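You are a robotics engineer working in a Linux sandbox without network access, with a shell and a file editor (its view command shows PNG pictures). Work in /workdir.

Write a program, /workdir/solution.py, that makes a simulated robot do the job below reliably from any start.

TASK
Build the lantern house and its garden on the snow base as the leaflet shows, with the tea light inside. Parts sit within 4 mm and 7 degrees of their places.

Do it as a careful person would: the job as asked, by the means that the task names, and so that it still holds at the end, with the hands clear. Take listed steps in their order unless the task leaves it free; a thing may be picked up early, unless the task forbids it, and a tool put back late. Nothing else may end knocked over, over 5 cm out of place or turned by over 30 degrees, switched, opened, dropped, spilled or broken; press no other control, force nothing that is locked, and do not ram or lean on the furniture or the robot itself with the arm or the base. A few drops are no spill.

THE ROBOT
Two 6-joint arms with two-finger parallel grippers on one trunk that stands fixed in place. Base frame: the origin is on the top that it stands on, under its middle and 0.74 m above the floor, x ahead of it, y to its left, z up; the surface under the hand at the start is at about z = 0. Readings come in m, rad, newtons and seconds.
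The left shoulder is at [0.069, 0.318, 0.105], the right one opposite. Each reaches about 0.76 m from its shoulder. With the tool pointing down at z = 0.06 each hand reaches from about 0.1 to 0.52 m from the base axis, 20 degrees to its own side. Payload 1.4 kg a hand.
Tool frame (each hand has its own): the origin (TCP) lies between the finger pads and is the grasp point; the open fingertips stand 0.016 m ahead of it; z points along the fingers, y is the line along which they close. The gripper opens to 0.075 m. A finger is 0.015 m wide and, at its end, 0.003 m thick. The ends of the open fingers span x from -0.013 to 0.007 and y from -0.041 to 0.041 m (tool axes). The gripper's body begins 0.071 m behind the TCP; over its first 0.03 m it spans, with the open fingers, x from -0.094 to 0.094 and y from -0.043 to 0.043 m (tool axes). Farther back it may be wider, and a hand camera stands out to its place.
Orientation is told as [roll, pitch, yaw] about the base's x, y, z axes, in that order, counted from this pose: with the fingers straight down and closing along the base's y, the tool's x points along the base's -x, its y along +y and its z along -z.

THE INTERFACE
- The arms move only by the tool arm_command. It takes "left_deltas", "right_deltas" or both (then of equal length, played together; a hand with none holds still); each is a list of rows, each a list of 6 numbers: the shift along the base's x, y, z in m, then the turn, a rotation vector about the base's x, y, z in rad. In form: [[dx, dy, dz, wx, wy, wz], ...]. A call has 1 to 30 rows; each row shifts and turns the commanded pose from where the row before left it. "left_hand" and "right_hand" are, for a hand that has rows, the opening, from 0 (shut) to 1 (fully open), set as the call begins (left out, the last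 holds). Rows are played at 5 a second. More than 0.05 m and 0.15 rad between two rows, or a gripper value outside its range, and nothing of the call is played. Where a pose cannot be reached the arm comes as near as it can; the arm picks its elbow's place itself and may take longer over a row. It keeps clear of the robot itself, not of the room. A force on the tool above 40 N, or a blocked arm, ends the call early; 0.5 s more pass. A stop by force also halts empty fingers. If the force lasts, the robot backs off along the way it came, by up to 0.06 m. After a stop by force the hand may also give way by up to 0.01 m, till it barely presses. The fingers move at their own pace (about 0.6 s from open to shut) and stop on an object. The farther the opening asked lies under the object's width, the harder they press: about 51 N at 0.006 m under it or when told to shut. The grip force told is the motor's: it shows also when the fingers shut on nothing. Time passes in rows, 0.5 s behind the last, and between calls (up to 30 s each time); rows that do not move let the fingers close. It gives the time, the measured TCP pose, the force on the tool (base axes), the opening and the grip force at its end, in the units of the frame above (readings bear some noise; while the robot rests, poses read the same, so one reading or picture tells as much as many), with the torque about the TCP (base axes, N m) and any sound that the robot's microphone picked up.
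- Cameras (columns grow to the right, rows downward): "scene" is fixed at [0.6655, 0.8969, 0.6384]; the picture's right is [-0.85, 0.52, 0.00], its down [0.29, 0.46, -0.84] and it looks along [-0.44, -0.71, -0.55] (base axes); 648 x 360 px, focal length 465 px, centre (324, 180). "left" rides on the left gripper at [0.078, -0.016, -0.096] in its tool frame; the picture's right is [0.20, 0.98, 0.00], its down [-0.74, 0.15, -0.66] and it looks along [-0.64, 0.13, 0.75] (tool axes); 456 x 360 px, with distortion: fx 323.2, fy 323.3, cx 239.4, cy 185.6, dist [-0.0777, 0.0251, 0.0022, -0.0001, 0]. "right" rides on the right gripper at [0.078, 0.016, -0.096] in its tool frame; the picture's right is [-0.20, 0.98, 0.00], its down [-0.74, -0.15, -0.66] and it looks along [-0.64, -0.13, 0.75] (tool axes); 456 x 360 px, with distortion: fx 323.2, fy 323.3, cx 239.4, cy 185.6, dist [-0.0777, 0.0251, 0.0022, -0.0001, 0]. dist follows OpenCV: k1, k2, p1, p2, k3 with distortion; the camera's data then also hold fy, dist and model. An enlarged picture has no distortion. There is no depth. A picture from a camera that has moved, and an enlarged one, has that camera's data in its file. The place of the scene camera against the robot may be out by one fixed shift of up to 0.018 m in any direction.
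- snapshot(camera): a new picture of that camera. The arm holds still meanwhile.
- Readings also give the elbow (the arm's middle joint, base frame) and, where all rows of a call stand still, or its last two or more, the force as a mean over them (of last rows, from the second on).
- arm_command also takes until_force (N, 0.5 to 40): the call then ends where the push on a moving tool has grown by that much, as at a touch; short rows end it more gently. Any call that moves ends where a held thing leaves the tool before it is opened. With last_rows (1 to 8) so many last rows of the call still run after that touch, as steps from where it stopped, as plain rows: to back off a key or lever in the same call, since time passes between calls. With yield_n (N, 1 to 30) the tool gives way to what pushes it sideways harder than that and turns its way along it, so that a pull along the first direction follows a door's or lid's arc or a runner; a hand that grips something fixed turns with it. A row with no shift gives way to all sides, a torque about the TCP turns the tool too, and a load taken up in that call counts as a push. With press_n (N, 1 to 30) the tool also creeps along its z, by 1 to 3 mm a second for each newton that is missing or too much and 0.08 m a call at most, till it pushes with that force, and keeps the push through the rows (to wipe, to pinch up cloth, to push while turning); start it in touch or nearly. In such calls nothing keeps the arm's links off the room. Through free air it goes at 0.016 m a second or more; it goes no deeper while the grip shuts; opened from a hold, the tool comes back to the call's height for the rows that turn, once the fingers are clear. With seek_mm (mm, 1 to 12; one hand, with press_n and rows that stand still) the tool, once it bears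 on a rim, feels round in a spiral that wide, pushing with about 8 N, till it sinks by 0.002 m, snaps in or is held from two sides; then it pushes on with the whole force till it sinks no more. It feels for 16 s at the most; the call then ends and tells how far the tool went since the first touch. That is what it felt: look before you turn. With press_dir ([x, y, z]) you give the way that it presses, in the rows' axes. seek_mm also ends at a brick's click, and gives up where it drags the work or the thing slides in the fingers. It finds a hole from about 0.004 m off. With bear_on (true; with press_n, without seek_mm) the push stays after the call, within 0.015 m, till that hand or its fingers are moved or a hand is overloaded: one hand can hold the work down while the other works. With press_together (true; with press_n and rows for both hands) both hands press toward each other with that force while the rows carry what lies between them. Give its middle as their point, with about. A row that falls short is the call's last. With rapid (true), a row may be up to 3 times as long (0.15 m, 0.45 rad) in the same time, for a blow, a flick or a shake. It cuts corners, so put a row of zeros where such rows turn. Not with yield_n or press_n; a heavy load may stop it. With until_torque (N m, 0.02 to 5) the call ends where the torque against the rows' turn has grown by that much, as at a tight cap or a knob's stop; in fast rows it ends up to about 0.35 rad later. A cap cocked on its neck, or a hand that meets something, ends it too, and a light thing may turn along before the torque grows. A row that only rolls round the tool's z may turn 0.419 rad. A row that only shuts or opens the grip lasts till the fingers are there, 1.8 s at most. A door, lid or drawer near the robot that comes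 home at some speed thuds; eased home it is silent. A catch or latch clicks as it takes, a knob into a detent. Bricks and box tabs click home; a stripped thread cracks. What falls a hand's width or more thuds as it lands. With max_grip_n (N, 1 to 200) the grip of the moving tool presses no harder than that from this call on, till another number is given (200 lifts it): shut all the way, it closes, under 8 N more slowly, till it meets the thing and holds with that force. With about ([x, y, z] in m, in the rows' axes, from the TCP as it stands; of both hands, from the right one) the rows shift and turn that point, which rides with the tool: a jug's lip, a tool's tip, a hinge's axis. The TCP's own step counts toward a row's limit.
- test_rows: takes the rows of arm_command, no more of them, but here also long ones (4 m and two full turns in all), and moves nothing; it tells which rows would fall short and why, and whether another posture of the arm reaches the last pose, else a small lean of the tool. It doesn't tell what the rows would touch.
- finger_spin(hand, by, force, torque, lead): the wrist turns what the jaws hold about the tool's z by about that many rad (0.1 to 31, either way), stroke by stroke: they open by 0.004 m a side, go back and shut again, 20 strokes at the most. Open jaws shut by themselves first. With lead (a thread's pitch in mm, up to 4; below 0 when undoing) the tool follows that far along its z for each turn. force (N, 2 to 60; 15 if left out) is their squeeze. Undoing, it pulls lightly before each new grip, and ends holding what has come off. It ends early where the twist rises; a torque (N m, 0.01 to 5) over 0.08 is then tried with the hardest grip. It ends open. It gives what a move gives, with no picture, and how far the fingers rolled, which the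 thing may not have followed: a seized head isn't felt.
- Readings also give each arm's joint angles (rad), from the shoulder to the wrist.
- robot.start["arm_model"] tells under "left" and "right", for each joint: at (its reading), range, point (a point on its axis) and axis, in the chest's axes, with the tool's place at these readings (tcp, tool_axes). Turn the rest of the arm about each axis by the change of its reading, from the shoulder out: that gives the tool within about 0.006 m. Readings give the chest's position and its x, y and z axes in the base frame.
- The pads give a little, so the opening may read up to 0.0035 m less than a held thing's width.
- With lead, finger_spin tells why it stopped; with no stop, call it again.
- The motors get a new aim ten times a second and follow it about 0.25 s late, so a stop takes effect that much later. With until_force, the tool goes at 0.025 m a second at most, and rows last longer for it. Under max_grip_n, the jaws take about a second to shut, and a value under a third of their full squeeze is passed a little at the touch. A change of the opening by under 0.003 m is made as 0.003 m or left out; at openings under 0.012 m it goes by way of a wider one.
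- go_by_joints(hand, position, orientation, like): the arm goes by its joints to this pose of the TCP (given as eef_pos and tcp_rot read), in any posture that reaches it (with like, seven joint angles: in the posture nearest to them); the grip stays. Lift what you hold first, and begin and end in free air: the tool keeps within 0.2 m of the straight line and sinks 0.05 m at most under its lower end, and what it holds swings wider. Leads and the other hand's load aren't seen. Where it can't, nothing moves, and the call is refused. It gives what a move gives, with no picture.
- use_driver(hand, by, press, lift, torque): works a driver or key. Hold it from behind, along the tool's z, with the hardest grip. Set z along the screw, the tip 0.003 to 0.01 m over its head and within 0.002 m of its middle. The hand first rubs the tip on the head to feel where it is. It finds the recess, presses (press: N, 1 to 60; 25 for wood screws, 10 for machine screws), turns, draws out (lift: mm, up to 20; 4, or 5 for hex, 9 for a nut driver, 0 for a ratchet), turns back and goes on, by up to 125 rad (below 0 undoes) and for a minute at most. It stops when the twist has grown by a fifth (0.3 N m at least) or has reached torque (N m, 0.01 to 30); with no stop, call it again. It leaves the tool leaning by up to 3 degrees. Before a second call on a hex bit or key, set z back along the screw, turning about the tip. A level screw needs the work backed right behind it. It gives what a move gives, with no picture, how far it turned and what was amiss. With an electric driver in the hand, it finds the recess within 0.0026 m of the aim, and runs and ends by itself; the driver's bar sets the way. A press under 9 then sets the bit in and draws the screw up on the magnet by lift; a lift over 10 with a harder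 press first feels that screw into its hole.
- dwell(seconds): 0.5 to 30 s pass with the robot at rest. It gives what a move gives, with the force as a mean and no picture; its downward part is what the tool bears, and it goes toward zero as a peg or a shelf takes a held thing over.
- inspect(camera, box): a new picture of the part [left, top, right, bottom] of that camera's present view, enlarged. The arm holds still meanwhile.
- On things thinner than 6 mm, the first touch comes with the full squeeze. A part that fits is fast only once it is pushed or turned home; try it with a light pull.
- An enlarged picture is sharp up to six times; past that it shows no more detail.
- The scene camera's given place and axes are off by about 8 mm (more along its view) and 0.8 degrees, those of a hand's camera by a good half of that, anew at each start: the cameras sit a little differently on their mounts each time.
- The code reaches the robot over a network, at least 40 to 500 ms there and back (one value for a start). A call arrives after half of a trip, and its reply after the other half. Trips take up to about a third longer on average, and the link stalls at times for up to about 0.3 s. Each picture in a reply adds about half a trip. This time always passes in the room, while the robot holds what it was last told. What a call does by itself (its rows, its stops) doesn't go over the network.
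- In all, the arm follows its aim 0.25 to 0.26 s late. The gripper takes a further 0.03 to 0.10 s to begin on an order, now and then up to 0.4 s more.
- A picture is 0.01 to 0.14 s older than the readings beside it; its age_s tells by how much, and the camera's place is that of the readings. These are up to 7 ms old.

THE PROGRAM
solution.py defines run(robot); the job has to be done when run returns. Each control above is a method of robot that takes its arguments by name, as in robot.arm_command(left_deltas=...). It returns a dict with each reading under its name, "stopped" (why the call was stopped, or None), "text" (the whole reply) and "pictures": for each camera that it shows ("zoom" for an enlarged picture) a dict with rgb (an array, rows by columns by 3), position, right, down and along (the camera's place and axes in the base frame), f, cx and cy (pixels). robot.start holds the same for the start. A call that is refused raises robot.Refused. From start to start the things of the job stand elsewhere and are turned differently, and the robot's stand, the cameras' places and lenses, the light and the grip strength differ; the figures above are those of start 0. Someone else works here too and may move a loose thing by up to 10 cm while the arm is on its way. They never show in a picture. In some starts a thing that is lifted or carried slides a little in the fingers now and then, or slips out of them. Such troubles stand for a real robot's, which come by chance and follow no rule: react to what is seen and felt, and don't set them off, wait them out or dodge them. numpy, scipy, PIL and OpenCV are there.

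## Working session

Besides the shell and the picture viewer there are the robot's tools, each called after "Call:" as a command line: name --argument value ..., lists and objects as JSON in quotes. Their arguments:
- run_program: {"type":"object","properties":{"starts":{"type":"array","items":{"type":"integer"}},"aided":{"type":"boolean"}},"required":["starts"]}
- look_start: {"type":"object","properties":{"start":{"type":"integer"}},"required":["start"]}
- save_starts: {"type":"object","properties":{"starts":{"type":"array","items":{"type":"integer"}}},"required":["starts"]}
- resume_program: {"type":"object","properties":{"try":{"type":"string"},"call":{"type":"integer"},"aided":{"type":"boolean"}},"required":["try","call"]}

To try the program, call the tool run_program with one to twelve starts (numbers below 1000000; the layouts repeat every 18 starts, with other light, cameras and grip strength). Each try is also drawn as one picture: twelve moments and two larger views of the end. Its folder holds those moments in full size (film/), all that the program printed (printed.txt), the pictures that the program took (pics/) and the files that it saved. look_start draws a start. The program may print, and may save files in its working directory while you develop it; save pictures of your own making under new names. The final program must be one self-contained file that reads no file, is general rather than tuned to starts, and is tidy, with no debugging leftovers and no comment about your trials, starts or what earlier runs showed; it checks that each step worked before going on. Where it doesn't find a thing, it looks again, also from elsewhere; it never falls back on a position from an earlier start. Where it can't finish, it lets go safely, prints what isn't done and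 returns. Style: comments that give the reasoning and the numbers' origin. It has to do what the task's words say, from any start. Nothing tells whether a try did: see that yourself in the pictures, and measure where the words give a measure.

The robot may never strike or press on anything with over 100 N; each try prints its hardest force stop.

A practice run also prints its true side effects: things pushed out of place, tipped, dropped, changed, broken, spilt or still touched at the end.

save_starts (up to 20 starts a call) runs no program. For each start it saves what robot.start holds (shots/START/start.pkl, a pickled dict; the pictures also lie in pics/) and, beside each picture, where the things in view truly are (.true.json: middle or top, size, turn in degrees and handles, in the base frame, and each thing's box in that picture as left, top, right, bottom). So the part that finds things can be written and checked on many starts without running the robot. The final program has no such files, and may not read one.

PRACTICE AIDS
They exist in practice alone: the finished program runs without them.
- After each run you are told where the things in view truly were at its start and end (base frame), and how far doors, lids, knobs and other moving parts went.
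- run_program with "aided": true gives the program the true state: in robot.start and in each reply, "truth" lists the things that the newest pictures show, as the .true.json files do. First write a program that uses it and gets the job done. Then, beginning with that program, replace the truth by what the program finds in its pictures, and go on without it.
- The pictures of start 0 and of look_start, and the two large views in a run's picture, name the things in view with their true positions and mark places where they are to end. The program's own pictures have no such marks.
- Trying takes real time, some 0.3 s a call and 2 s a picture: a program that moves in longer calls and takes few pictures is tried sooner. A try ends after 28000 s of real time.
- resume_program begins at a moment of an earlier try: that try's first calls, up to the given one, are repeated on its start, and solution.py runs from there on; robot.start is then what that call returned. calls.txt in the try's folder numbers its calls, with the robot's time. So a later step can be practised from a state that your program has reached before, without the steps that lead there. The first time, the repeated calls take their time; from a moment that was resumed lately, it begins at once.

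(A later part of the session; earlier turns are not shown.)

```bash
cd /workdir; cat src/f_arm.py src/g_plan.py
```

```text
# ---------------------------------------------------------------- an arm as it truly stands
# The motors read each joint a few degrees off, shoulder and elbow sag with reach, and the camera sits a little off
# its mount. These fourteen errors are fitted to pictures of the fingers and of the base.

USUAL_ERRORS = np.r_[np.zeros(6), 0.04, 0.03, np.zeros(6)]
ERROR_SPREAD = np.r_[[2.2 * DEG] * 6, 0.015, 0.015, [4 * MM] * 3, [0.4 * DEG] * 3]
PLAY = np.r_[[0.6 * MM] * 3, [0.15 * DEG] * 3]           # what such a fit leaves unexplained at the camera


def camera_pose(data):
    return pose(rot(rotvec(np.stack([data["right"], data["down"], data["along"]], 1))), data["position"])


def joint_errors(errors, q):
    """True joint angles less their readings."""
    elbow, wrist = (x[..., None] for x in hand_reach(q))
    return errors[:6] + (elbow + wrist) * errors[6] * np.eye(6)[1] + wrist * errors[7] * np.eye(6)[2]


class Sighting:
    """Where a camera saw the base from joint readings q or, without q, its own fingers."""

    def __init__(self, arm, picture, fit, q=None):
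        self.arm, self.q, self.seen = arm, q, inv(picture.pose) @ fit.pose
        play = np.diag(PLAY ** 2) * (0.01 if q is None else 1)
        spread = np.linalg.inv(fit.information + np.diag(ERROR_SPREAD[8:] ** -2) / 100) + play
        self.weight = np.linalg.inv(np.linalg.cholesky(spread))

    def miss(self, errors, base):
        mount = self.arm.nominal_mount @ stepped(np.eye(4), errors[8:])
        tool = base if self.q is None else forward(self.arm.hand, self.q + joint_errors(errors, self.q))
        return self.weight @ step_between(np.eye(4), inv(tool @ mount) @ base @ inv(self.seen))


def calibrate(arms, sightings, base):
    """Fit the arms' errors to the sightings. Gives the pose of the base, which lies flat on the table."""
    def misses(x):
        errors = {arm: USUAL_ERRORS + ERROR_SPREAD * e for arm, e in zip(arms, x[3:].reshape(len(arms), -1))}
        T = standing(x[0] / 100, x[1] / 100, 0, x[2] / 30)
        each = [s.miss(errors[s.arm], T) for s in sightings]
        return np.concatenate([x[3:]] + [miss / (1 + miss @ miss / 40) ** 0.25 for miss in each])

    first = np.r_[100 * base[:2, 3], 30 * yaw_of(base), *[(arm.errors - USUAL_ERRORS) / ERROR_SPREAD for arm in arms]]
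    x = least_squares(misses, first, xtol=1e-4, ftol=1e-4).x
    for arm, e in zip(arms, x[3:].reshape(len(arms), -1)):
        arm.errors = USUAL_ERRORS + ERROR_SPREAD * e
    return standing(x[0] / 100, x[1] / 100, 0, x[2] / 30)


def rocking(poses, point, angles):
    """The tool pose(s), rocked about one point of the tool by these angles (mrad) in ever other directions.

    Friction holds each joint up to 6 mrad short of its command. Rocking keeps all of them moving, and as it dies away
    it leaves them about in the middle of that band."""
    phases = 2.4 * np.arange(len(angles))
    turns = np.array(angles)[:, None] / 1000 * np.stack([np.cos(phases), np.sin(phases), 0.6 * np.cos(1.3 * phases)], 1)
    return stepped(poses @ pose(p=point), np.c_[0 * turns, turns]) @ pose(p=-point)


class Trouble(Exception):
    """A step did not work out."""


class Arm:
    """One arm. Poses and joint angles are the true ones, as far as they are known, unless they are called readings."""

    def __init__(self, robot, hand):
        self.robot, self.hand = robot, hand
        self.errors, self.doubt = USUAL_ERRORS, 0.025     # doubt: how far the hand may be from where it is thought
        self.load, self.load_width, self.slipped = None, 0, False
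        self.trail = []                                   # recent postures: the way into a tight spot is also a way out
        self.refused = []                                 # postures that the robot found too near its own body
        self.read(robot.start)
        self.command, self.trim = self.reading, np.zeros(6)
        self.lens = Lens(robot.start["pictures"][hand])
        self.nominal_mount = inv(self.reading) @ camera_pose(robot.start["pictures"][hand])

    def read(self, reply):
        R = Rotation.from_euler("xyz", reply[self.hand + "_tcp_rot"]).as_matrix()
        self.reading = pose(R, reply[self.hand + "_eef_pos"]) @ FINGERS_DOWN
        self.gap, self.force = reply[self.hand + "_finger_gap"], np.array(reply[self.hand + "_wrist_force"])

    def joints_at(self, reading):
        q = inverse(self.hand, reading)[0]
        return q + joint_errors(self.errors, q)

    def readings_of(self, q):
        return q - joint_errors(self.errors, q - joint_errors(self.errors, q))

    @property
    def q(self):
        return self.joints_at(self.reading)

    @property
    def pose(self):
        return forward(self.hand, self.q)

    @property
    def mount(self):
        return self.nominal_mount @ stepped(np.eye(4), self.errors[8:])

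    def reach(self, T):
        """Joint angles for tool poses, and how far they stay from their ends, be it truly or as read."""
        q, room = inverse(self.hand, T)
        return q, np.minimum(room, joint_room(self.readings_of(q)))

    def send(self, commands, **options):
        """Play the commanded poses, which are readings. The robot takes rows to four decimals, so each row makes up for
        the rounding of the one before."""
        rows, passed = [], []
        for goal in commands:
            for command in line(self.command, goal, 0.045, 0.14):
                rows.append(step_between(self.command, command).round(4).tolist())
                self.command = stepped(self.command, rows[-1])
                passed.append(command)
        for first in range(0, len(rows), 30):
            reply = self.robot.arm_command(**{self.hand + "_deltas": rows[first:first + 30]}, **options)
            self.read(reply)
            short = re.search(r"out of reach.*\(row (\d+): ([^;)]*)", reply["text"])
            if short and "body" in short[2]:
                self.refused.append(self.joints_at(passed[first + int(short[1]) - 1]))
            if reply["stopped"] or "out of reach" in reply["text"]:
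                self.command, self.slipped = self.reading, "left the tool" in reply["text"]
                raise Trouble(f"the {self.hand} arm stopped: {reply['stopped'] or 'a pose was out of reach'}")

    def play(self, path, rest=1):
        """Go through the joint angles, one row for each, and stand still for `rest` rows.

        Near its own body the robot bends rows without a word and counts on from there. In free air that shows as a miss
        beyond what sag and friction leave."""
        self.trim, self.trail = np.zeros(6), [*self.trail, *path[::3]][-20:]
        self.send(forward(self.hand, self.readings_of(np.array([*path] + [path[-1]] * rest))))
        if rest and not alike(self.command, self.reading, 7 * MM, 1.5 * DEG):
            print("  resync", (step_between(self.command, self.reading) / UNITS).round(1))
            self.command = self.reading

    def aim(self, T):
        """The reading(s) at which the tool has pose(s) T."""
        return forward(self.hand, self.readings_of(inverse(self.hand, T)[0]))

    def follow(self, poses, stride=0.008):
        """Move the tool straight to the first of the poses, and on through the others, one row for each."""
        commands = stepped(self.aim(np.array(poses)), self.trim)
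        self.send([*line(self.command, commands[0], stride, 5 * stride), *commands[1:]])

    def settle(self, T, point, within):
        """Ask again, allowing for what is missing, till this point of the tool is where it should be. Gives the miss.

        The hand sags by 3 mm at most; with twice that, something is in its way."""
        for _ in range(4):
            self.follow(rocking(T, point, (18, 15, 12, 9, 6, 3, 0, 0)))
            miss = norm(apply(T, point[None]) - apply(self.pose, point[None]))[0]
            if not within < miss < 6 * MM:
                break
            self.trim += 0.7 * step_between(self.reading, self.aim(T))
        return miss

    def downward(self, point):
        """How the command has to move, for each metre that it sinks, so that this point of the tool pushes straight down.

        The three big joints are equally stiff springs (80 N m a radian), and they give more readily one way than another."""
        levers = (apply(forward(self.hand, self.q + 1e-4 * np.eye(6)[:3]), point[None]) - apply(self.pose, point[None]))[:, 0]
        give = levers[:, 2] @ levers
        return -give / give[2]

    def set_gap(self, gap, rows=2, **options):
        self.send([self.command] * rows, **{self.hand + "_hand": float(np.clip(gap / FULL_GAP, 0, 1))}, **options)

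    def blind(self, gap, lens):
        """The pixels that the gripper covers."""
        return lens.cover([apply(inv(self.mount), lump) for lump in gripper_lumps(gap)], round(lens.focal[0] / 160))

    def look(self, middle=None, radius=None):
        """A picture. If what lies within a radius about a place would fill less than half of it, that part enlarged."""
        size, half = self.lens.size, np.inf
        if radius:
            seen = apply(inv(self.pose @ self.mount), middle[None])[0]
            half = max(self.lens.focal[1] * radius / seen[2], size[1] / 12)
        if half < size[1] / 3:
            centre = np.clip(self.lens.pixels(seen), half, size - half)
            box = np.r_[centre - half, centre + half].astype(int).tolist()
            shot = Shot(self, self.robot.inspect(camera=self.hand, box=box)["pictures"]["zoom"])
        else:
            shot = Shot(self, self.robot.snapshot(camera=self.hand)["pictures"][self.hand])
        self.reading = shot.reading
        return shot

    def cargo(self):
        return self.load and (self.load.body, self.load.on_host)

    def holds(self, width):
        """The pads give by up to 3.5 mm."""
        return max(width - 5 * MM, 0.7 * MM) < self.gap < width + 3 * MM

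    def balls(self, q, gap, load=None):
        """Centres and radii of the balls of the links, then the gripper, then a load: (body, pose in the tool)."""
        in_tool = tool_balls(self.hand, gap)
        if load:
            skin = load[0].skin[::len(load[0].skin) // 250 + 1, 0]
            in_tool = np.vstack([in_tool, np.insert(apply(load[1], skin), 3, 0, 1)])
        groups = LINK_BALLS + (in_tool,)
        centres = [apply(T, balls[:, :3]) for T, balls in zip(link_frames(self.hand, q), groups)]
        return np.concatenate(centres, -2), np.concatenate([balls[:, 3] for balls in groups])

    def lumps(self):
        centres, radii = self.balls(self.q, self.gap)
        cube = np.stack(combinations(*[[-0.8, 0.8]] * 3), 1)
        return list(centres[:LINK_COUNT, None] + radii[:LINK_COUNT, None, None] * cube)

    def as_obstacles(self, margin, q=None):
        centres, radii = self.balls(self.q if q is None else q, self.gap)
        return [(Balls(centres[k], radii[k]), np.eye(4), margin) for k in (slice(LINK_COUNT), slice(LINK_COUNT, None))]


class Shot(Picture):
    """A picture from a hand's camera."""

    def __init__(self, arm, data):
        super().__init__(data, None)
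        self.arm, self.gap = arm, arm.gap
        self.reading = camera_pose(data) @ inv(arm.nominal_mount)
        self.locate()

    def locate(self):
        self.q = self.arm.joints_at(self.reading)
        self.pose = forward(self.arm.hand, self.q) @ self.arm.mount
        self.blind = self.arm.blind(self.gap, self.lens)

    def sight_fingers(self):
        """The camera may sit up to 9 mm off, which is more than a finger's thickness, so the fit starts from many places."""
        fingers, tool = finger_lines(self.gap), forward(self.arm.hand, self.q)
        self.blind = 0 * self.blind
        starts = self.pose @ shift(*combinations(*[np.linspace(-7, 7, 5) * MM] * 2)) @ inv(self.pose) @ tool
        fits = [Fit(fingers, tool, [self], ERROR_SPREAD[8:], self.pose, (10, 8, 5, 3, 3), start=T) for T in starts]
        fit = max(fits, key=lambda fit: fit.count)
        return [Sighting(self.arm, self, fit)] if fit.support > 0.4 else []


# ---------------------------------------------------------------- keeping clear

CEILING = 0.125                                          # no loose thing is taller, so a hand above it is safe from moved ones
TRAVEL_GAP = 0.02
JOINT_LEVER = np.array([0.35, 0.4, 0.3, 0.2, 0.18, 0.1])  # about how far the hand moves with a radian of each joint
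# The foot, shoulder and upper arm are as big as test_rows shows the robot to take them.
FOOT = Body(block(70, 204, 57), rod(43, 0, 105))
SHOULDER_RADIUS, UPPER_ARM_RADIUS = 0.047, 0.038
MAST = Body(rod(50, 0, 90), rod(42, 0, 700, at=spot(0, 0, 60) @ turn(1, -0.29)))
WALL = Body(block(2400, 400, 1200))
STAND = Body(block(420, 190, 50))
# The cameras cannot look behind the robot, where walls and shelves may stand; the arms stay out of there.
UNSEEN = [(WALL, spot(-430, 0, 0, 90), 0)] + [(WALL, spot(x, s * y, 0), 0) for s in (1, -1) for x, y in ((-1250, 630), (0, 960))]


def foot_pose(hand):
    return pose(p=arm_foot(hand) * LEVEL)


def own_gaps(arm, q, centres, radii):
    """The least gap between the hand's balls and the arm's own foot, shoulder and upper arm."""
    hand, radii = centres[:, LINK_COUNT - 3:], radii[LINK_COUNT - 3:]
    upper = apply(inv(link_frames(arm.hand, q)[0]), hand)
    from_axis = upper - np.clip(upper[..., 2:], 0, UPPER_ARM) * EZ
    apart = np.minimum(norm(upper) - SHOULDER_RADIUS, norm(from_axis) - UPPER_ARM_RADIUS) - radii
    return np.minimum(clearance(hand, radii, [(FOOT, foot_pose(arm.hand), 0)]), apart.min(1))


def gaps(arm, q, obstacles, gap, load=None):
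    """For each posture, the gaps to each of the obstacles, the arm itself and the table, and its lowest height.

    The robot keeps clear of itself by its readings. Mostly it lets the hand go 2 mm nearer than these shapes say, but at
    the fingertips it may want up to 10 mm more; so the margin grows with each posture that it has refused."""
    centres, radii = arm.balls(q, gap, load)
    low = (centres[..., 2] - radii)[:, 2:].min(1)         # the first two balls belong to the shoulder
    own = own_gaps(arm, q, centres, radii)
    near = own < 0.035
    if near.any():
        readings = arm.readings_of(q[near])
        own[near] = np.minimum(own[near], own_gaps(arm, readings, *arm.balls(readings, gap)) + (2 - 4 * len(arm.refused[:3])) * MM)
    refused = [norm((q - each) * JOINT_LEVER) - 0.02 for each in arm.refused]
    return np.column_stack([clearances(centres, radii, obstacles), own, low + 5 * MM, *refused]), low


def dense(corners, spacing=0.006):
    """Postures close together on the straight lines between these."""
    lengths = np.r_[0, np.cumsum(norm(np.diff(corners, axis=0) * JOINT_LEVER))]
    at = np.linspace(0, lengths[-1], int(lengths[-1] / spacing) + 2)
    return np.stack([np.interp(at, lengths, joint) for joint in np.transpose(corners)], 1)


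def paced(hand, path, strides=0.04):
    """Rows along a dense path that move the hand by `strides` at most, and less at its start and end."""
    T = forward(hand, path)
    steps = step_between(T[:-1], T[1:])
    lengths = np.maximum(norm(steps[:, :3]), 0.3 * norm(steps[:, 3:])) + 1e-9
    gone = np.cumsum(lengths)
    strides = np.minimum(strides, 0.008 + 0.5 * np.minimum(gone, gone[-1] - gone))
    rows = np.r_[0, np.cumsum(lengths / strides)]
    at = np.linspace(0, rows[-1], int(rows[-1]) + 2)[1:]
    return np.stack([np.interp(at, rows, joint) for joint in path.T], 1)


def lifted(arm, q, count):
    """Postures above this one. The wrist cannot point straight down high up, so they also lean outward and draw in."""
    T = forward(arm.hand, q)
    out = unit((place_of(T) - arm_foot(arm.hand)) * LEVEL)
    rise, lean, draw = RANDOM.uniform([0.015, -0.3, -0.3], [0.2, 1, 1], (count, 3)).T
    lean, draw = (np.maximum(x, 0)[:, None] * rise[:, None] for x in (lean, draw))
    q, room = arm.reach(stepped(T, np.c_[rise[:, None] * EZ - draw * out, 5 * lean * np.cross(out, EZ)]))
    return q[room > 0.03]


def route(arm, start, goal, obstacles, gap, load=None):
    """Rows of joint angles from start to goal, or None.

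    Away from both ends they keep a wide gap and stay high; where that finds no way, a smaller `share` of both will do."""
    ends = np.array([start, goal])
    end_poses, (end_gaps, end_lows) = forward(arm.hand, ends), gaps(arm, ends, obstacles, gap, load)
    end_gaps = np.minimum(end_gaps, np.maximum(end_gaps.min(1, keepdims=True), 4 * MM))[:, None]
    least_room = min(0.03, joint_room(ends).min() - 0.01)

    def leeway(q):
        """The gap at each posture, or -1 where it is too small or the hand too low."""
        apart = step_between(end_poses[:, None], forward(arm.hand, q))
        turned_by = 0.05 * norm(apart[..., 3:])
        gain = 0.1 * share * (norm(apart[..., :3]) + turned_by)[..., None]
        needed = (np.minimum(end_gaps, share * end_gaps) - 2 * MM + gain).min(0)
        floor = (end_lows[:, None] - 0.012 + share * (1.2 * norm(apart[..., :2]) + turned_by)).min(0)
        have, low = gaps(arm, q, obstacles, gap, load)
        free = (have >= np.minimum(needed, TRAVEL_GAP)).all(1) & (low >= np.minimum(floor, CEILING)) & (joint_room(q) > least_room)
        return np.where(free, np.maximum(have.min(1), 0), -1)

    for spread, share in ((0.1, 0.85), (0.3, 0.7), (0.2, 0.55), (0.6, 0.55), (0.3, 0.4), (0.2, 0.25)):
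        above = np.vstack([ends, lifted(arm, start, 50), lifted(arm, goal, 50), *arm.trail])
        a, b = RANDOM.choice(above, (2, 100))
        nodes = np.vstack([above[2:], a + RANDOM.random((100, 1)) * (b - a) + RANDOM.normal(0, spread, (100, 6))])
        nodes = np.vstack([ends, nodes[leeway(nodes) >= 0]])
        lengths, checked = cdist(nodes * JOINT_LEVER, nodes * JOINT_LEVER) + 0.01, np.zeros((len(nodes),) * 2, bool)
        for _ in range(120):
            following = dijkstra(lengths, indices=1, return_predecessors=True)[1]
            chain = [0]
            while following[chain[-1]] >= 0:
                chain.append(following[chain[-1]])
            if chain[-1] != 1:
                break
            for i, j in zip(chain, chain[1:]):
                blocked = [] if checked[i, j] else leeway(dense(nodes[[i, j]], 0.012)) < 0
                if any(blocked):
                    lengths[i, j] = lengths[j, i] = np.inf
                    near = i if blocked.argmax() <= blocked[::-1].argmax() else j
                    lengths[near, ~checked[near]] *= 1.25     # other ways from beside an obstacle are likely to meet it too
                    lengths[:, near] = lengths[near]
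                    break
                checked[i, j] = checked[j, i] = True
            else:
                path = dense(nodes[chain])
                return paced(arm.hand, path, np.clip(1.2 * leeway(path)[1:], 0.01, 0.04))


# ---------------------------------------------------------------- where to look from

def views(arm, points, obstacles, distances):
    """Free postures above the ceiling that look at some of the points, and which points each of them shows.

    Near the arm's foot few views are within its reach, so the most promising of many are shaken about and sifted again."""
    least, most = [-np.pi, -np.pi, 0.1, distances[0], 0, -0.2], [np.pi, np.pi, 1.15, distances[1], 0.35, 0.2]
    draws, targets = RANDOM.uniform(least, most, (30000, 6)), RANDOM.choice(points, 30000)
    for keep in (500, 800):
        azimuth, roll, tilt, distance, up, aside = draws.T
        cameras = (pose(p=targets) @ turn(2, azimuth) @ turn(1, np.pi - tilt) @ turn(2, roll)
                   @ shift(z=-distance) @ turn(0, -up) @ turn(1, aside))
        q, room = arm.reach(cameras @ inv(arm.mount))
        best = np.argsort(-np.minimum(room, 0.1), kind="stable")[:keep]
        again = RANDOM.choice(best, 15000)
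        draws, targets = np.clip(RANDOM.normal(draws[again], [0.25, 0.25, 0.15, 0.03, 0.1, 0.1]), least, most), targets[again]
    q, cameras = (x[best[room[best] > 0.1]] for x in (q, cameras))
    have, low = gaps(arm, q, obstacles, arm.gap, arm.cargo())
    free = (have.min(1) > TRAVEL_GAP) & (low > CEILING + arm.doubt)
    q, seen = q[free], apply(inv(cameras[free]), points)
    margin = cv2.dilate(np.pad(arm.blind(arm.gap, arm.lens)[1:-1, 1:-1], 1, constant_values=1), np.ones((21, 21), np.uint8))
    return q, (sample(margin, arm.lens.pixels(seen), outside=1) < 0.01) & (norm(seen) < 1.5 * distances[1])


def viewpoints(arm, points, distances, obstacles, screens):
    """Such postures, which points each shows past the screens, and the lines from the points to the cameras."""
    q, shown = (x[:200] for x in views(arm, points, obstacles, distances))
    eyes = place_of(forward(arm.hand, q) @ arm.mount)
    covered = hidden(np.repeat(eyes, len(points), 0), np.tile(points, (len(eyes), 1)), [*screens, (MAST, np.eye(4), 0)])
    return q, shown & ~covered.reshape(shown.shape), eyes - points.mean(0)
```

```bash
cd /workdir; cat src/h_scene.py
```

```text
# ---------------------------------------------------------------- finding the things

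# Joint angles after the first. Surveying, the camera looks down from 0.49 m and the hand stays within 0.21 m of the foot.
SURVEYING = [-0.70, 1.62, 1.44, 1.05, 1.85]
PARKED = [-0.25, 0.75, 0.35, 1.57, 0.0]
SWEEP_END, SWEEP_STEP = 40 * DEG, 35 * DEG
# Big and plain things come first, so that they are not mistaken for the small ones.
SEARCH_ORDER = ("base", "rack", "garden block", "roof", "red gable", "left wall", "right wall", "white gable", "tall tree",
                "small tree", "tea light", "snowman", "chimney", "star", "fence", "hat")

# Doubts: how far something usually is, and at worst, from where it is thought (mm along, then degrees about, x, y and z).
# They are the misses that the arms' fitted errors leave, and the play of the parts.
UNITS = np.repeat([MM, DEG], 3)
FLAT = [3, 3, 1.5, 0.3, 0.3, 0.7], [10, 10, 2, 0.4, 0.4, 4]                      # a board that lies on the table
OTHER_ARM = [4, 4, 3, 0.5, 0.5, 0.7], [10, 10, 6, 1, 1, 2]                       # the same, seen by the other arm
STILL = [1.5, 1.5, 1, 0.2, 0.2, 0.5], FLAT[1]                                    # the same, seen again from the same place
LOOSE = [3, 3, 1.5, 0.7, 0.7, 3], [6, 6, 2, 4, 4, 10]                            # a part that is to be taken
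JUST_SEEN = [1.5, 1.5, 1, 0.5, 0.5, 1], LOOSE[1]
SEATED = [1.5, 1.5, 1, 0.7, 0.7, 0.7], [3, 3, 4, 4, 4, 4]                        # a part against the base
SIDELONG = [3, 3, 3, 2, 2, 1], [6, 6, 6, 8, 8, 4]                                # a part that one camera has seen
OFFERED = [5, 5, 5, 1.5, 1.5, 1.5], [12, 12, 12, 4, 4, 4]                        # a part in the other hand
SLID = [4, 1, 4, 2, 7, 2], [9, 1, 9, 2, 25, 2]                                   # a part in the fingers, in the tool's axes
HELD = [1.5, 0.4, 1.5, 0.8, 0.8, 0.5], *SLID
DABBED = [1.5, 0.4, 1.5, 0.8, 3, 0.5], *SLID                                     # a round part swivels when it is pushed
SLIDING = [1, 0, 1, 0, 1, 0]                                                     # the ways in which it can move there


class Scene:
    """What is known of the table, and the looks that find it out."""

    def __init__(self, robot):
        self.arms = [Arm(robot, hand) for hand in HANDS]
        self.things = kit()
        self.base, self.leaflet = self.things["base"], self.things["leaflet"]
        self.shots, self.sightings = [], []
        self.parking = {arm: np.r_[max(arm.q[0], 0), PARKED] for arm in self.arms}
        for arm in self.arms:
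            self.sightings += Shot(arm, robot.start["pictures"][arm.hand]).sight_fingers()

    def other(self, arm):
        return self.arms[arm is self.arms[0]]

    def bodies(self, but=()):
        return [(t.body, t.pose, 0) for t in self.things.values() if t.placed and t not in but]

    def borne(self, thing):
        """What the thing bears, and where each is in its frame."""
        direct = {t: t.on_host for t in self.things.values() if t.host is thing}
        return {**direct, **{top: T @ on for t, T in direct.items() for top, on in self.borne(t).items()}}

    def whole(self, thing, parts):
        """The shape of the thing with these of the parts that it bears."""
        pieces = [piece for t, T in self.borne(thing).items() if t in parts for piece in t.body.pieces_at(T)]
        return Body(*thing.body.pieces, *pieces) if pieces else thing.body

    def obstacles(self, arm, but=(), alone=False):
        """Everything that this arm must keep clear of; `alone`, once the other is parked.

        The room's wall is right behind the leaflet."""
        other = self.other(arm)
        fixed = [(MAST, np.eye(4), 0), (FOOT, foot_pose(other.hand), 0), *UNSEEN,
                 *other.as_obstacles(0.015, self.parking[other] if alone else None)]
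        if self.leaflet.found:
            fixed.append((WALL, self.leaflet.pose @ spot(0, 290, 0), 0))
        return [(body, T, margin + arm.doubt) for body, T, margin in fixed + self.bodies([arm.load, *but])]

    def travel(self, arm, goal, but=(), rest=1):
        rows = route(arm, arm.q, goal, self.obstacles(arm, but), arm.gap, arm.cargo())
        if rows is None:
            raise Trouble(f"the {arm.hand} arm finds no free way")
        arm.play(rows, rest)

    def park(self, arm):
        if np.abs(arm.q - self.parking[arm]).max() > 0.15:
            self.travel(arm, self.parking[arm], rest=0)

    def look(self, arm, *window):
        shot = arm.look(*window)
        fixed = [(MAST, np.eye(4))] + [(FOOT, foot_pose(hand)) for hand in HANDS]
        lumps = [apply(T, lump) for body, T in fixed for lump in body.lumps]
        shot.robot_lumps = lumps + arm.lumps() + self.other(arm).lumps()
        if self.base.found:
            top = apply(self.base.pose, self.base.body.top)
            shot.balance(top[~hidden(place_of(shot.pose), top, self.bodies([self.base]))])
        self.shots.append(shot)
        return shot

    def go_to_any(self, arm, postures):
        """Go to the first of these postures that the arm can get to, and tell whether there was one."""
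        for q in postures[:3]:
            rows = route(arm, arm.q, q, self.obstacles(arm), arm.gap, arm.cargo())
            if rows is not None:
                arm.play(rows, rest=2)
                return True

    def look_from(self, arm, postures, *window):
        self.park(self.other(arm))
        return self.go_to_any(arm, postures) and self.look(arm, *window)

    def watch(self, arm, points, worth, tool, mount, screens):
        """Send an arm where it sees these points, each of its own worth, across the line of sight of the camera on this
        tool and best along that tool's closing line. Tells whether it got there."""
        q, shown, lines = viewpoints(arm, points, (0.25, 0.75), self.obstacles(arm) + self.other(arm).as_obstacles(0.035), screens)
        own = unit(place_of(tool @ mount) - points.mean(0))
        prices = norm(lines) - shown @ worth - np.abs(unit(lines) @ tool[:3, 1]) + 2 * (unit(lines) @ own) ** 2
        if not len(q): print("  nowatch", arm.hand)
        else: k = prices.argmin();print("  watch", len(q), shown[k, :30].mean().round(2), shown[k, 30:].mean().round(2), norm(lines[k]).round(2), (unit(lines[k]) @ tool[:3, :3]).round(2), (unit(lines[k]) @ own).round(2))
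        return self.go_to_any(arm, q[np.argsort(prices)])

    def first_sweep(self):
        """Nothing is known yet, so each arm draws in over its foot and only turns from there towards the middle."""
        for arm in self.arms:
            q = arm.q
            rise = inverse(arm.hand, stepped(arm.pose, np.r_[0.03 * EZ, turn(2, -SIDE[arm.hand] * q[0])[:3, :3] @ EY * -0.12]))[0]
            arm.play(paced(arm.hand, dense([q, rise, [q[0], -0.5, 1.6, 1.3, *q[4:]], [q[0], *SURVEYING]])))
        for arm in self.arms:
            start = arm.q[0]
            for swing in np.linspace(start, SWEEP_END, int(np.ceil((SWEEP_END - start) / SWEEP_STEP)) + 1):
                arm.play(paced(arm.hand, dense([arm.q, [swing, *SURVEYING]])), rest=2)
                self.look(arm)
            arm.play(paced(arm.hand, dense([arm.q, [self.parking[arm][0], *SURVEYING], self.parking[arm]])), rest=0)

    def within_reach(self, poses):
        x, y, z = place_of(poses).T
        return (x > -0.15) & (np.hypot(x - arm_foot("left")[0], np.maximum(np.abs(y) - arm_foot("left")[1], 0)) < 0.68)

    def sight_base(self, shot):
        """Find the base in one picture, however the camera may point, and keep what that tells about the arm."""
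        def possible(T):
            near = norm(place_of(T) - place_of(self.base.pose)) < 0.12 if self.base.found else self.within_reach(T)
            return near & (np.abs(T[:, 2, 3]) < 0.06) & (tilt_of(T) < 0.15)

        poses = refine([shot], self.base, guesses([shot], self.base.body, self.base.rests, 3000), possible, 0.35, 3)[0]
        starts = [T @ guise for T in poses for guise in self.base.guises] + [self.base.pose] * self.base.found
        fits = [Fit(self.base.body, T, [shot], [0.03] * 3 + [0.1] * 3, shot.pose, (16, 10, 7, 6, 4, 3, 2)) for T in starts]
        fit = max(fits, key=Fit.merit, default=None)
        if fit and fit.support > 0.75 and fit.count > 170:
            self.sightings.append(Sighting(shot.arm, shot, fit, inverse(shot.arm.hand, shot.reading)[0]))
            self.base.pose = calibrate(self.arms, self.sightings, self.base.pose if self.base.found else fit.pose)
            for each in self.shots:
                each.locate()

    def sighted(self, arm):
        return [s.q for s in self.sightings if s.arm is arm and s.q is not None]

    def calibrate_arm(self, arm, wanted=4):
        """Look at the base from postures that differ as much as may be."""
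        wanted += len(self.sighted(arm))
        for _ in range(8):
            points = apply(self.base.pose, self.base.body.top[::3])
            q, shown = views(arm, points, self.obstacles(arm), (0.22, 0.55))
            novelty = cdist(q, np.reshape(self.sighted(arm) + [arm.q], (-1, 6))).min(1)
            shot = self.look_from(arm, q[np.argsort(-np.minimum(shown.mean(1), 0.7) * 6 - np.minimum(novelty, 2))])
            if shot:
                self.sight_base(shot)
            if len(self.sighted(arm)) >= wanted:
                arm.doubt = 0
                return

    def search(self, thing, shots, possible, rests=None, poses=None):
        """The likeliest pose of a thing, with what it bears, and how well the pictures bear it out.

        It rests on the table, unless other rests or whole poses are given to start from."""
        borne, loose = self.borne(thing), rests is not None or poses is not None
        for shot in shots:
            shot.known = shot.table.copy()
            shot.explain(shot.robot_lumps, (BLACK, SLATE, WHITE))
            for t in self.things.values():
                if t.found and t is not thing and t not in borne:
                    shot.explain([apply(t.pose, lump) for lump in t.body.lumps], None if t.printed else t.body.paints)
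        sought = Thing(thing.name, self.whole(thing, borne), guises=2) if borne else thing
        if poses is None:
            poses = guesses(shots, sought.body, rests if loose else sought.rests, 3000 * (1 + 4 * loose))
        poses = refine(shots, sought, poses, possible, loose, 3 + 2 * loose)[0]
        if len(sought.guises) == 2 > len(sought.turns):
            poses = (poses[:2, None] @ sought.guises).reshape(-1, 4, 4)
        best, doubt = (None, 0), [0.01] * 3 + [0.2] * 3 if loose else [0.02, 0.02, 0.002, 0.01, 0.01, 0.2]
        for T in poses:
            fit = Fit(sought.body, T, shots, doubt, reaches=(8, 6, 4, 3), obstacles=self.bodies([thing, *borne]))
            score = fit.support * agreement(shots, sought.body, fit.pose[None], 0.1 * sought.body.radius)[0]
            if score > best[1]:
                best = fit.pose, score
        return best

    def look_at(self, thing, T, arm=None, towards=None, side=np.zeros(3)):
        """A slanting picture of the thing if it has pose T, from near by or else enlarged.

        If it may be, it is taken by the given arm, not far from its posture `towards`, and from the thing's given side."""
        near = np.array([0.17, 0.27]) + 1.3 * thing.body.radius
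        for arms, distances in (([arm] if arm else self.arms, near), (self.arms, (near[0], 0.7))):
            options = []
            for each in arms:
                screens = self.bodies([thing, *self.borne(thing), each.load])
                q, shown, lines = viewpoints(each, apply(T, thing.body.dots), distances, self.obstacles(each, alone=True), screens)
                shown = shown.mean(1)
                way = norm((q - (towards if each is arm else each.q)) * JOINT_LEVER)
                prices = (way + 2 * np.abs(unit(lines)[:, 2] - 0.8) - 2 * shown - 2 * unit(lines) @ T[:3, :3] @ side
                          + norm(lines) + bool(each.load))
                options += [(price, each, posture) for price, posture in zip(prices[shown > 0.3], q[shown > 0.3])]
            for _, each, posture in sorted(options, key=lambda option: option[0])[:4]:
                shot = self.look_from(each, [posture], apply(T, thing.body.middle[None])[0], thing.body.radius + 0.08)
                if shot:
                    return shot

    def search_fallen(self, thing, shots, possible, tries):
        """The same for a part that may lie or lean anyhow. One try in three finds such a pose; the table is likelier."""
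        def free(T):
            dots = apply(T, thing.body.dots)
            room = np.minimum(dots[..., 2].min(1), clearance(dots, np.zeros(dots.shape[1]), others))
            return possible(T) & (room > -7 * MM)

        others = self.bodies([thing, *self.missing()])
        found = [self.search(thing, shots, free, tumbles(thing)) for _ in range(tries)]
        return max([self.search(thing, shots, possible)] + [(T, 0.9 * score) for T, score in found], key=lambda each: each[1])

    def find(self, thing):
        """Search the pictures, and make sure of the best guess from near by; from two sides, if it may have fallen."""
        def near(T):
            return norm(place_of(T) - place_of(guess)) < thing.body.radius * (1 + fallen) + 0.03

        fallen = bool(thing.grips and thing.placed)
        guess, score = self.search_fallen(thing, self.shots, self.within_reach, 3 * fallen)
        shot = score > 0.02 and self.look_at(thing, guess)
        if not shot:
            return False
        s0 = score
        T, score = self.search_fallen(thing, [shot], near, 4 * fallen)
        s1 = score
        if fallen and score > 0.1:
            second = self.look_at(thing, T, shot.arm, shot.q, unit(np.cross(EZ, place_of(shot.pose) - place_of(T))) @ T[:3, :3])
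            T, score = self.search_fallen(thing, [shot, second] if second else [shot], near, 8)
        print("find", thing.name, round(s0, 2), round(s1, 2), round(score, 2), T is not None and (place_of(T).round(3), round(tilt_of(T) / DEG)))
        if score > 0.12:
            line = place_of(shot.pose) - place_of(T)
            thing.put(None, pose(p=fallen * line * thing.sunk_by(T) / line[2]) @ T)
        return thing.found

    def give_up(self, thing):
        thing.lose()
        raise Trouble(f"the {thing.name} is not where it was")

    def missing(self):
        return [thing for thing in map(self.things.get, SEARCH_ORDER) if thing.root is thing and not thing.found]

    def take_stock(self):
        """Find all that is missing, in the pictures at hand and in as many more as it takes."""
        for thing in self.missing():
            shot = thing.placed and self.look_at(thing, thing.pose)
            if shot and self.track(thing, shot, FLAT, least=0.6):
                thing.lost = False
        for attempt in range(16):
            missing = self.missing()
            if not missing:
                return
            if not any([self.find(thing) for thing in missing]):
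                points = self.table_points()
                if missing[0].placed:
                    points = points[norm((points - place_of(missing[0].pose))[:, :2]) < 0.15 + 0.05 * attempt]
                self.look_around(points)
        raise Trouble(f"the {missing[0].name} is nowhere to be seen")

    def find_leaflet(self, shots):
        """It faces the base. Pale walls and floors look much like it, so one search alone may go astray."""
        def possible(T):
            x, y, _ = place_of(inv(T) @ self.base.pose).T
            return self.within_reach(T) & (np.abs(x) < -y)

        self.leaflet.pose = max((self.search(self.leaflet, shots, possible) for _ in range(4)), key=lambda found: found[1])[0]

    def survey(self):
        self.first_sweep()
        for shot in self.shots:
            self.sight_base(shot)
        if not self.base.found:
            raise Trouble("the base is nowhere to be seen")
        self.find_leaflet([shot for shot in self.shots if self.sighted(shot.arm)])
        for arm in self.arms:
            self.calibrate_arm(arm)
        self.find_leaflet(self.shots)
        if not self.leaflet.found:
            raise Trouble("the leaflet is nowhere to be seen")
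        self.take_stock()

    def fit(self, thing, shot, doubts, frame=None, least=0.4, rider=None, hints=()):
        """Fit a thing near where it is thought to be, along with the plates in its slots and another rider, if given.

        Gives False if it is not there, and None if too little of it is in view to say. It is off by about the first of the
        doubts unless a later one explains the picture well, and better; they hold about its foot unless a frame is given."""
        frame = pose(p=place_of(thing.pose)) if frame is None else frame
        roofed = self.things["roof"].host is thing           # the roof may make the walls lean
        riders = [t for t in self.borne(thing) if t.name in SLOTS and not roofed or t is rider]
        body, screens = self.whole(thing, riders), self.bodies([thing, *riders]) + self.other(shot.arm).as_obstacles(0)
        zoom = np.clip(shot.lens.focal[0] / norm(place_of(shot.pose) - place_of(frame)) / 1600, 1, shot.lens.focal[0] / 300)
        best, enough = None, max(30, 500 * thing.body.radius)
        for doubt, count, good, wider in zip(doubts * UNITS, (3, 9, 9), (0.7, 0.55, 0), (1, 1.7, 2.2)):
            starts = [thing.pose, *hints, *moved(thing.pose, doubt * RANDOM.normal(size=(count, 6)), frame)]
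            fit = max((Fit(body, thing.pose, [shot], doubt, frame, (8, 6, 4, 3, 2), screens, T, wider * zoom) for T in starts), key=Fit.merit)
            if best is None or fit.merit() > 1.2 * best.merit() and fit.support > 0.6 and fit.count > enough:
                best, wide = fit, best is not None
            if best.support > good or best.expected < enough:  # in a sliver, a wide look takes a shadow's edge for the thing's
                break
        fit = best
        d = step_between(np.eye(4), inv(frame) @ fit.pose @ inv(thing.pose) @ frame)
        print("   track", shot.arm.hand[0], thing.name, "WIDE" * wide, round(fit.support, 2), fit.count, (d[:3] / MM).round(1), (d[3:] / DEG).round(1))
        shot.fits = getattr(shot, "fits", []) + [(t.name, inv(shot.pose) @ fit.pose @ T, fit.support) for t, T in {thing: np.eye(4), **self.borne(thing)}.items() if t is thing or t in riders]
        if best.expected < enough:
            return best if best.support > 0.7 else None
        return best.support > least and best

    def track(self, thing, shot, *args, **options):
        """Move the thing to where the picture shows it."""
        fit = self.fit(thing, shot, *args, **options)
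        if fit:
            thing.pose = fit.pose
        return fit

    def anchor(self, thing, shot, *args, **options):
        """Move the picture's camera till it shows the thing where that is thought to be."""
        fit = self.fit(thing, shot, *args, **options)
        if fit:
            shot.pose = thing.pose @ inv(fit.pose) @ shot.pose
        return fit

    def table_points(self):
        """Places on the table, within reach, where a loose thing could stand. The leaflet's stand begins at its foot."""
        x, y = combinations(np.arange(-0.1, 0.72, 0.03), np.arange(-0.69, 0.7, 0.03))
        points = np.stack([x, y, 0.02 + 0 * x], 1)
        taken = UNSEEN + [(WALL, self.leaflet.pose @ spot(0, y, 0), 0) for y in (290, 600)] + [(MAST, np.eye(4), 0)]
        taken += [(STAND, self.leaflet.pose, 0)] + [(FOOT, foot_pose(hand), 0) for hand in HANDS]
        return points[self.within_reach(pose(p=points)) & (clearance(points[:, None], np.zeros(1), taken) > 0.01)]

    def look_around(self, points):
        """Take the picture that shows most of those points that the pictures at hand show least.

        A point that proved to be hidden is wanted less too, as it may be hidden from everywhere."""
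        wanted = np.ones(len(points))
        for shot in self.shots:
            eye = place_of(shot.pose)
            covered = hidden(eye, points + 0.01 * EZ, self.bodies() + [(MAST, np.eye(4), 0)])
            wanted *= 1 - shot.shows(shot.pixels(points)) * np.clip(1.8 - 2.4 * norm(points - eye), 0, 0.9) * (1 - 0.4 * covered)
        options = []
        for arm in self.arms:
            q, shown = views(arm, points, self.obstacles(arm), (0.3, 0.45))
            gain = (shown @ wanted) * (1 if self.shots[-1].arm is arm else 0.8)
            if len(q) and not arm.doubt:
                options.append((gain.max(), arm, q[np.argsort(-gain)]))
        for _, arm, postures in sorted(options, key=lambda option: -option[0]):
            shot = self.look_from(arm, postures)
            if shot:
                return shot
```

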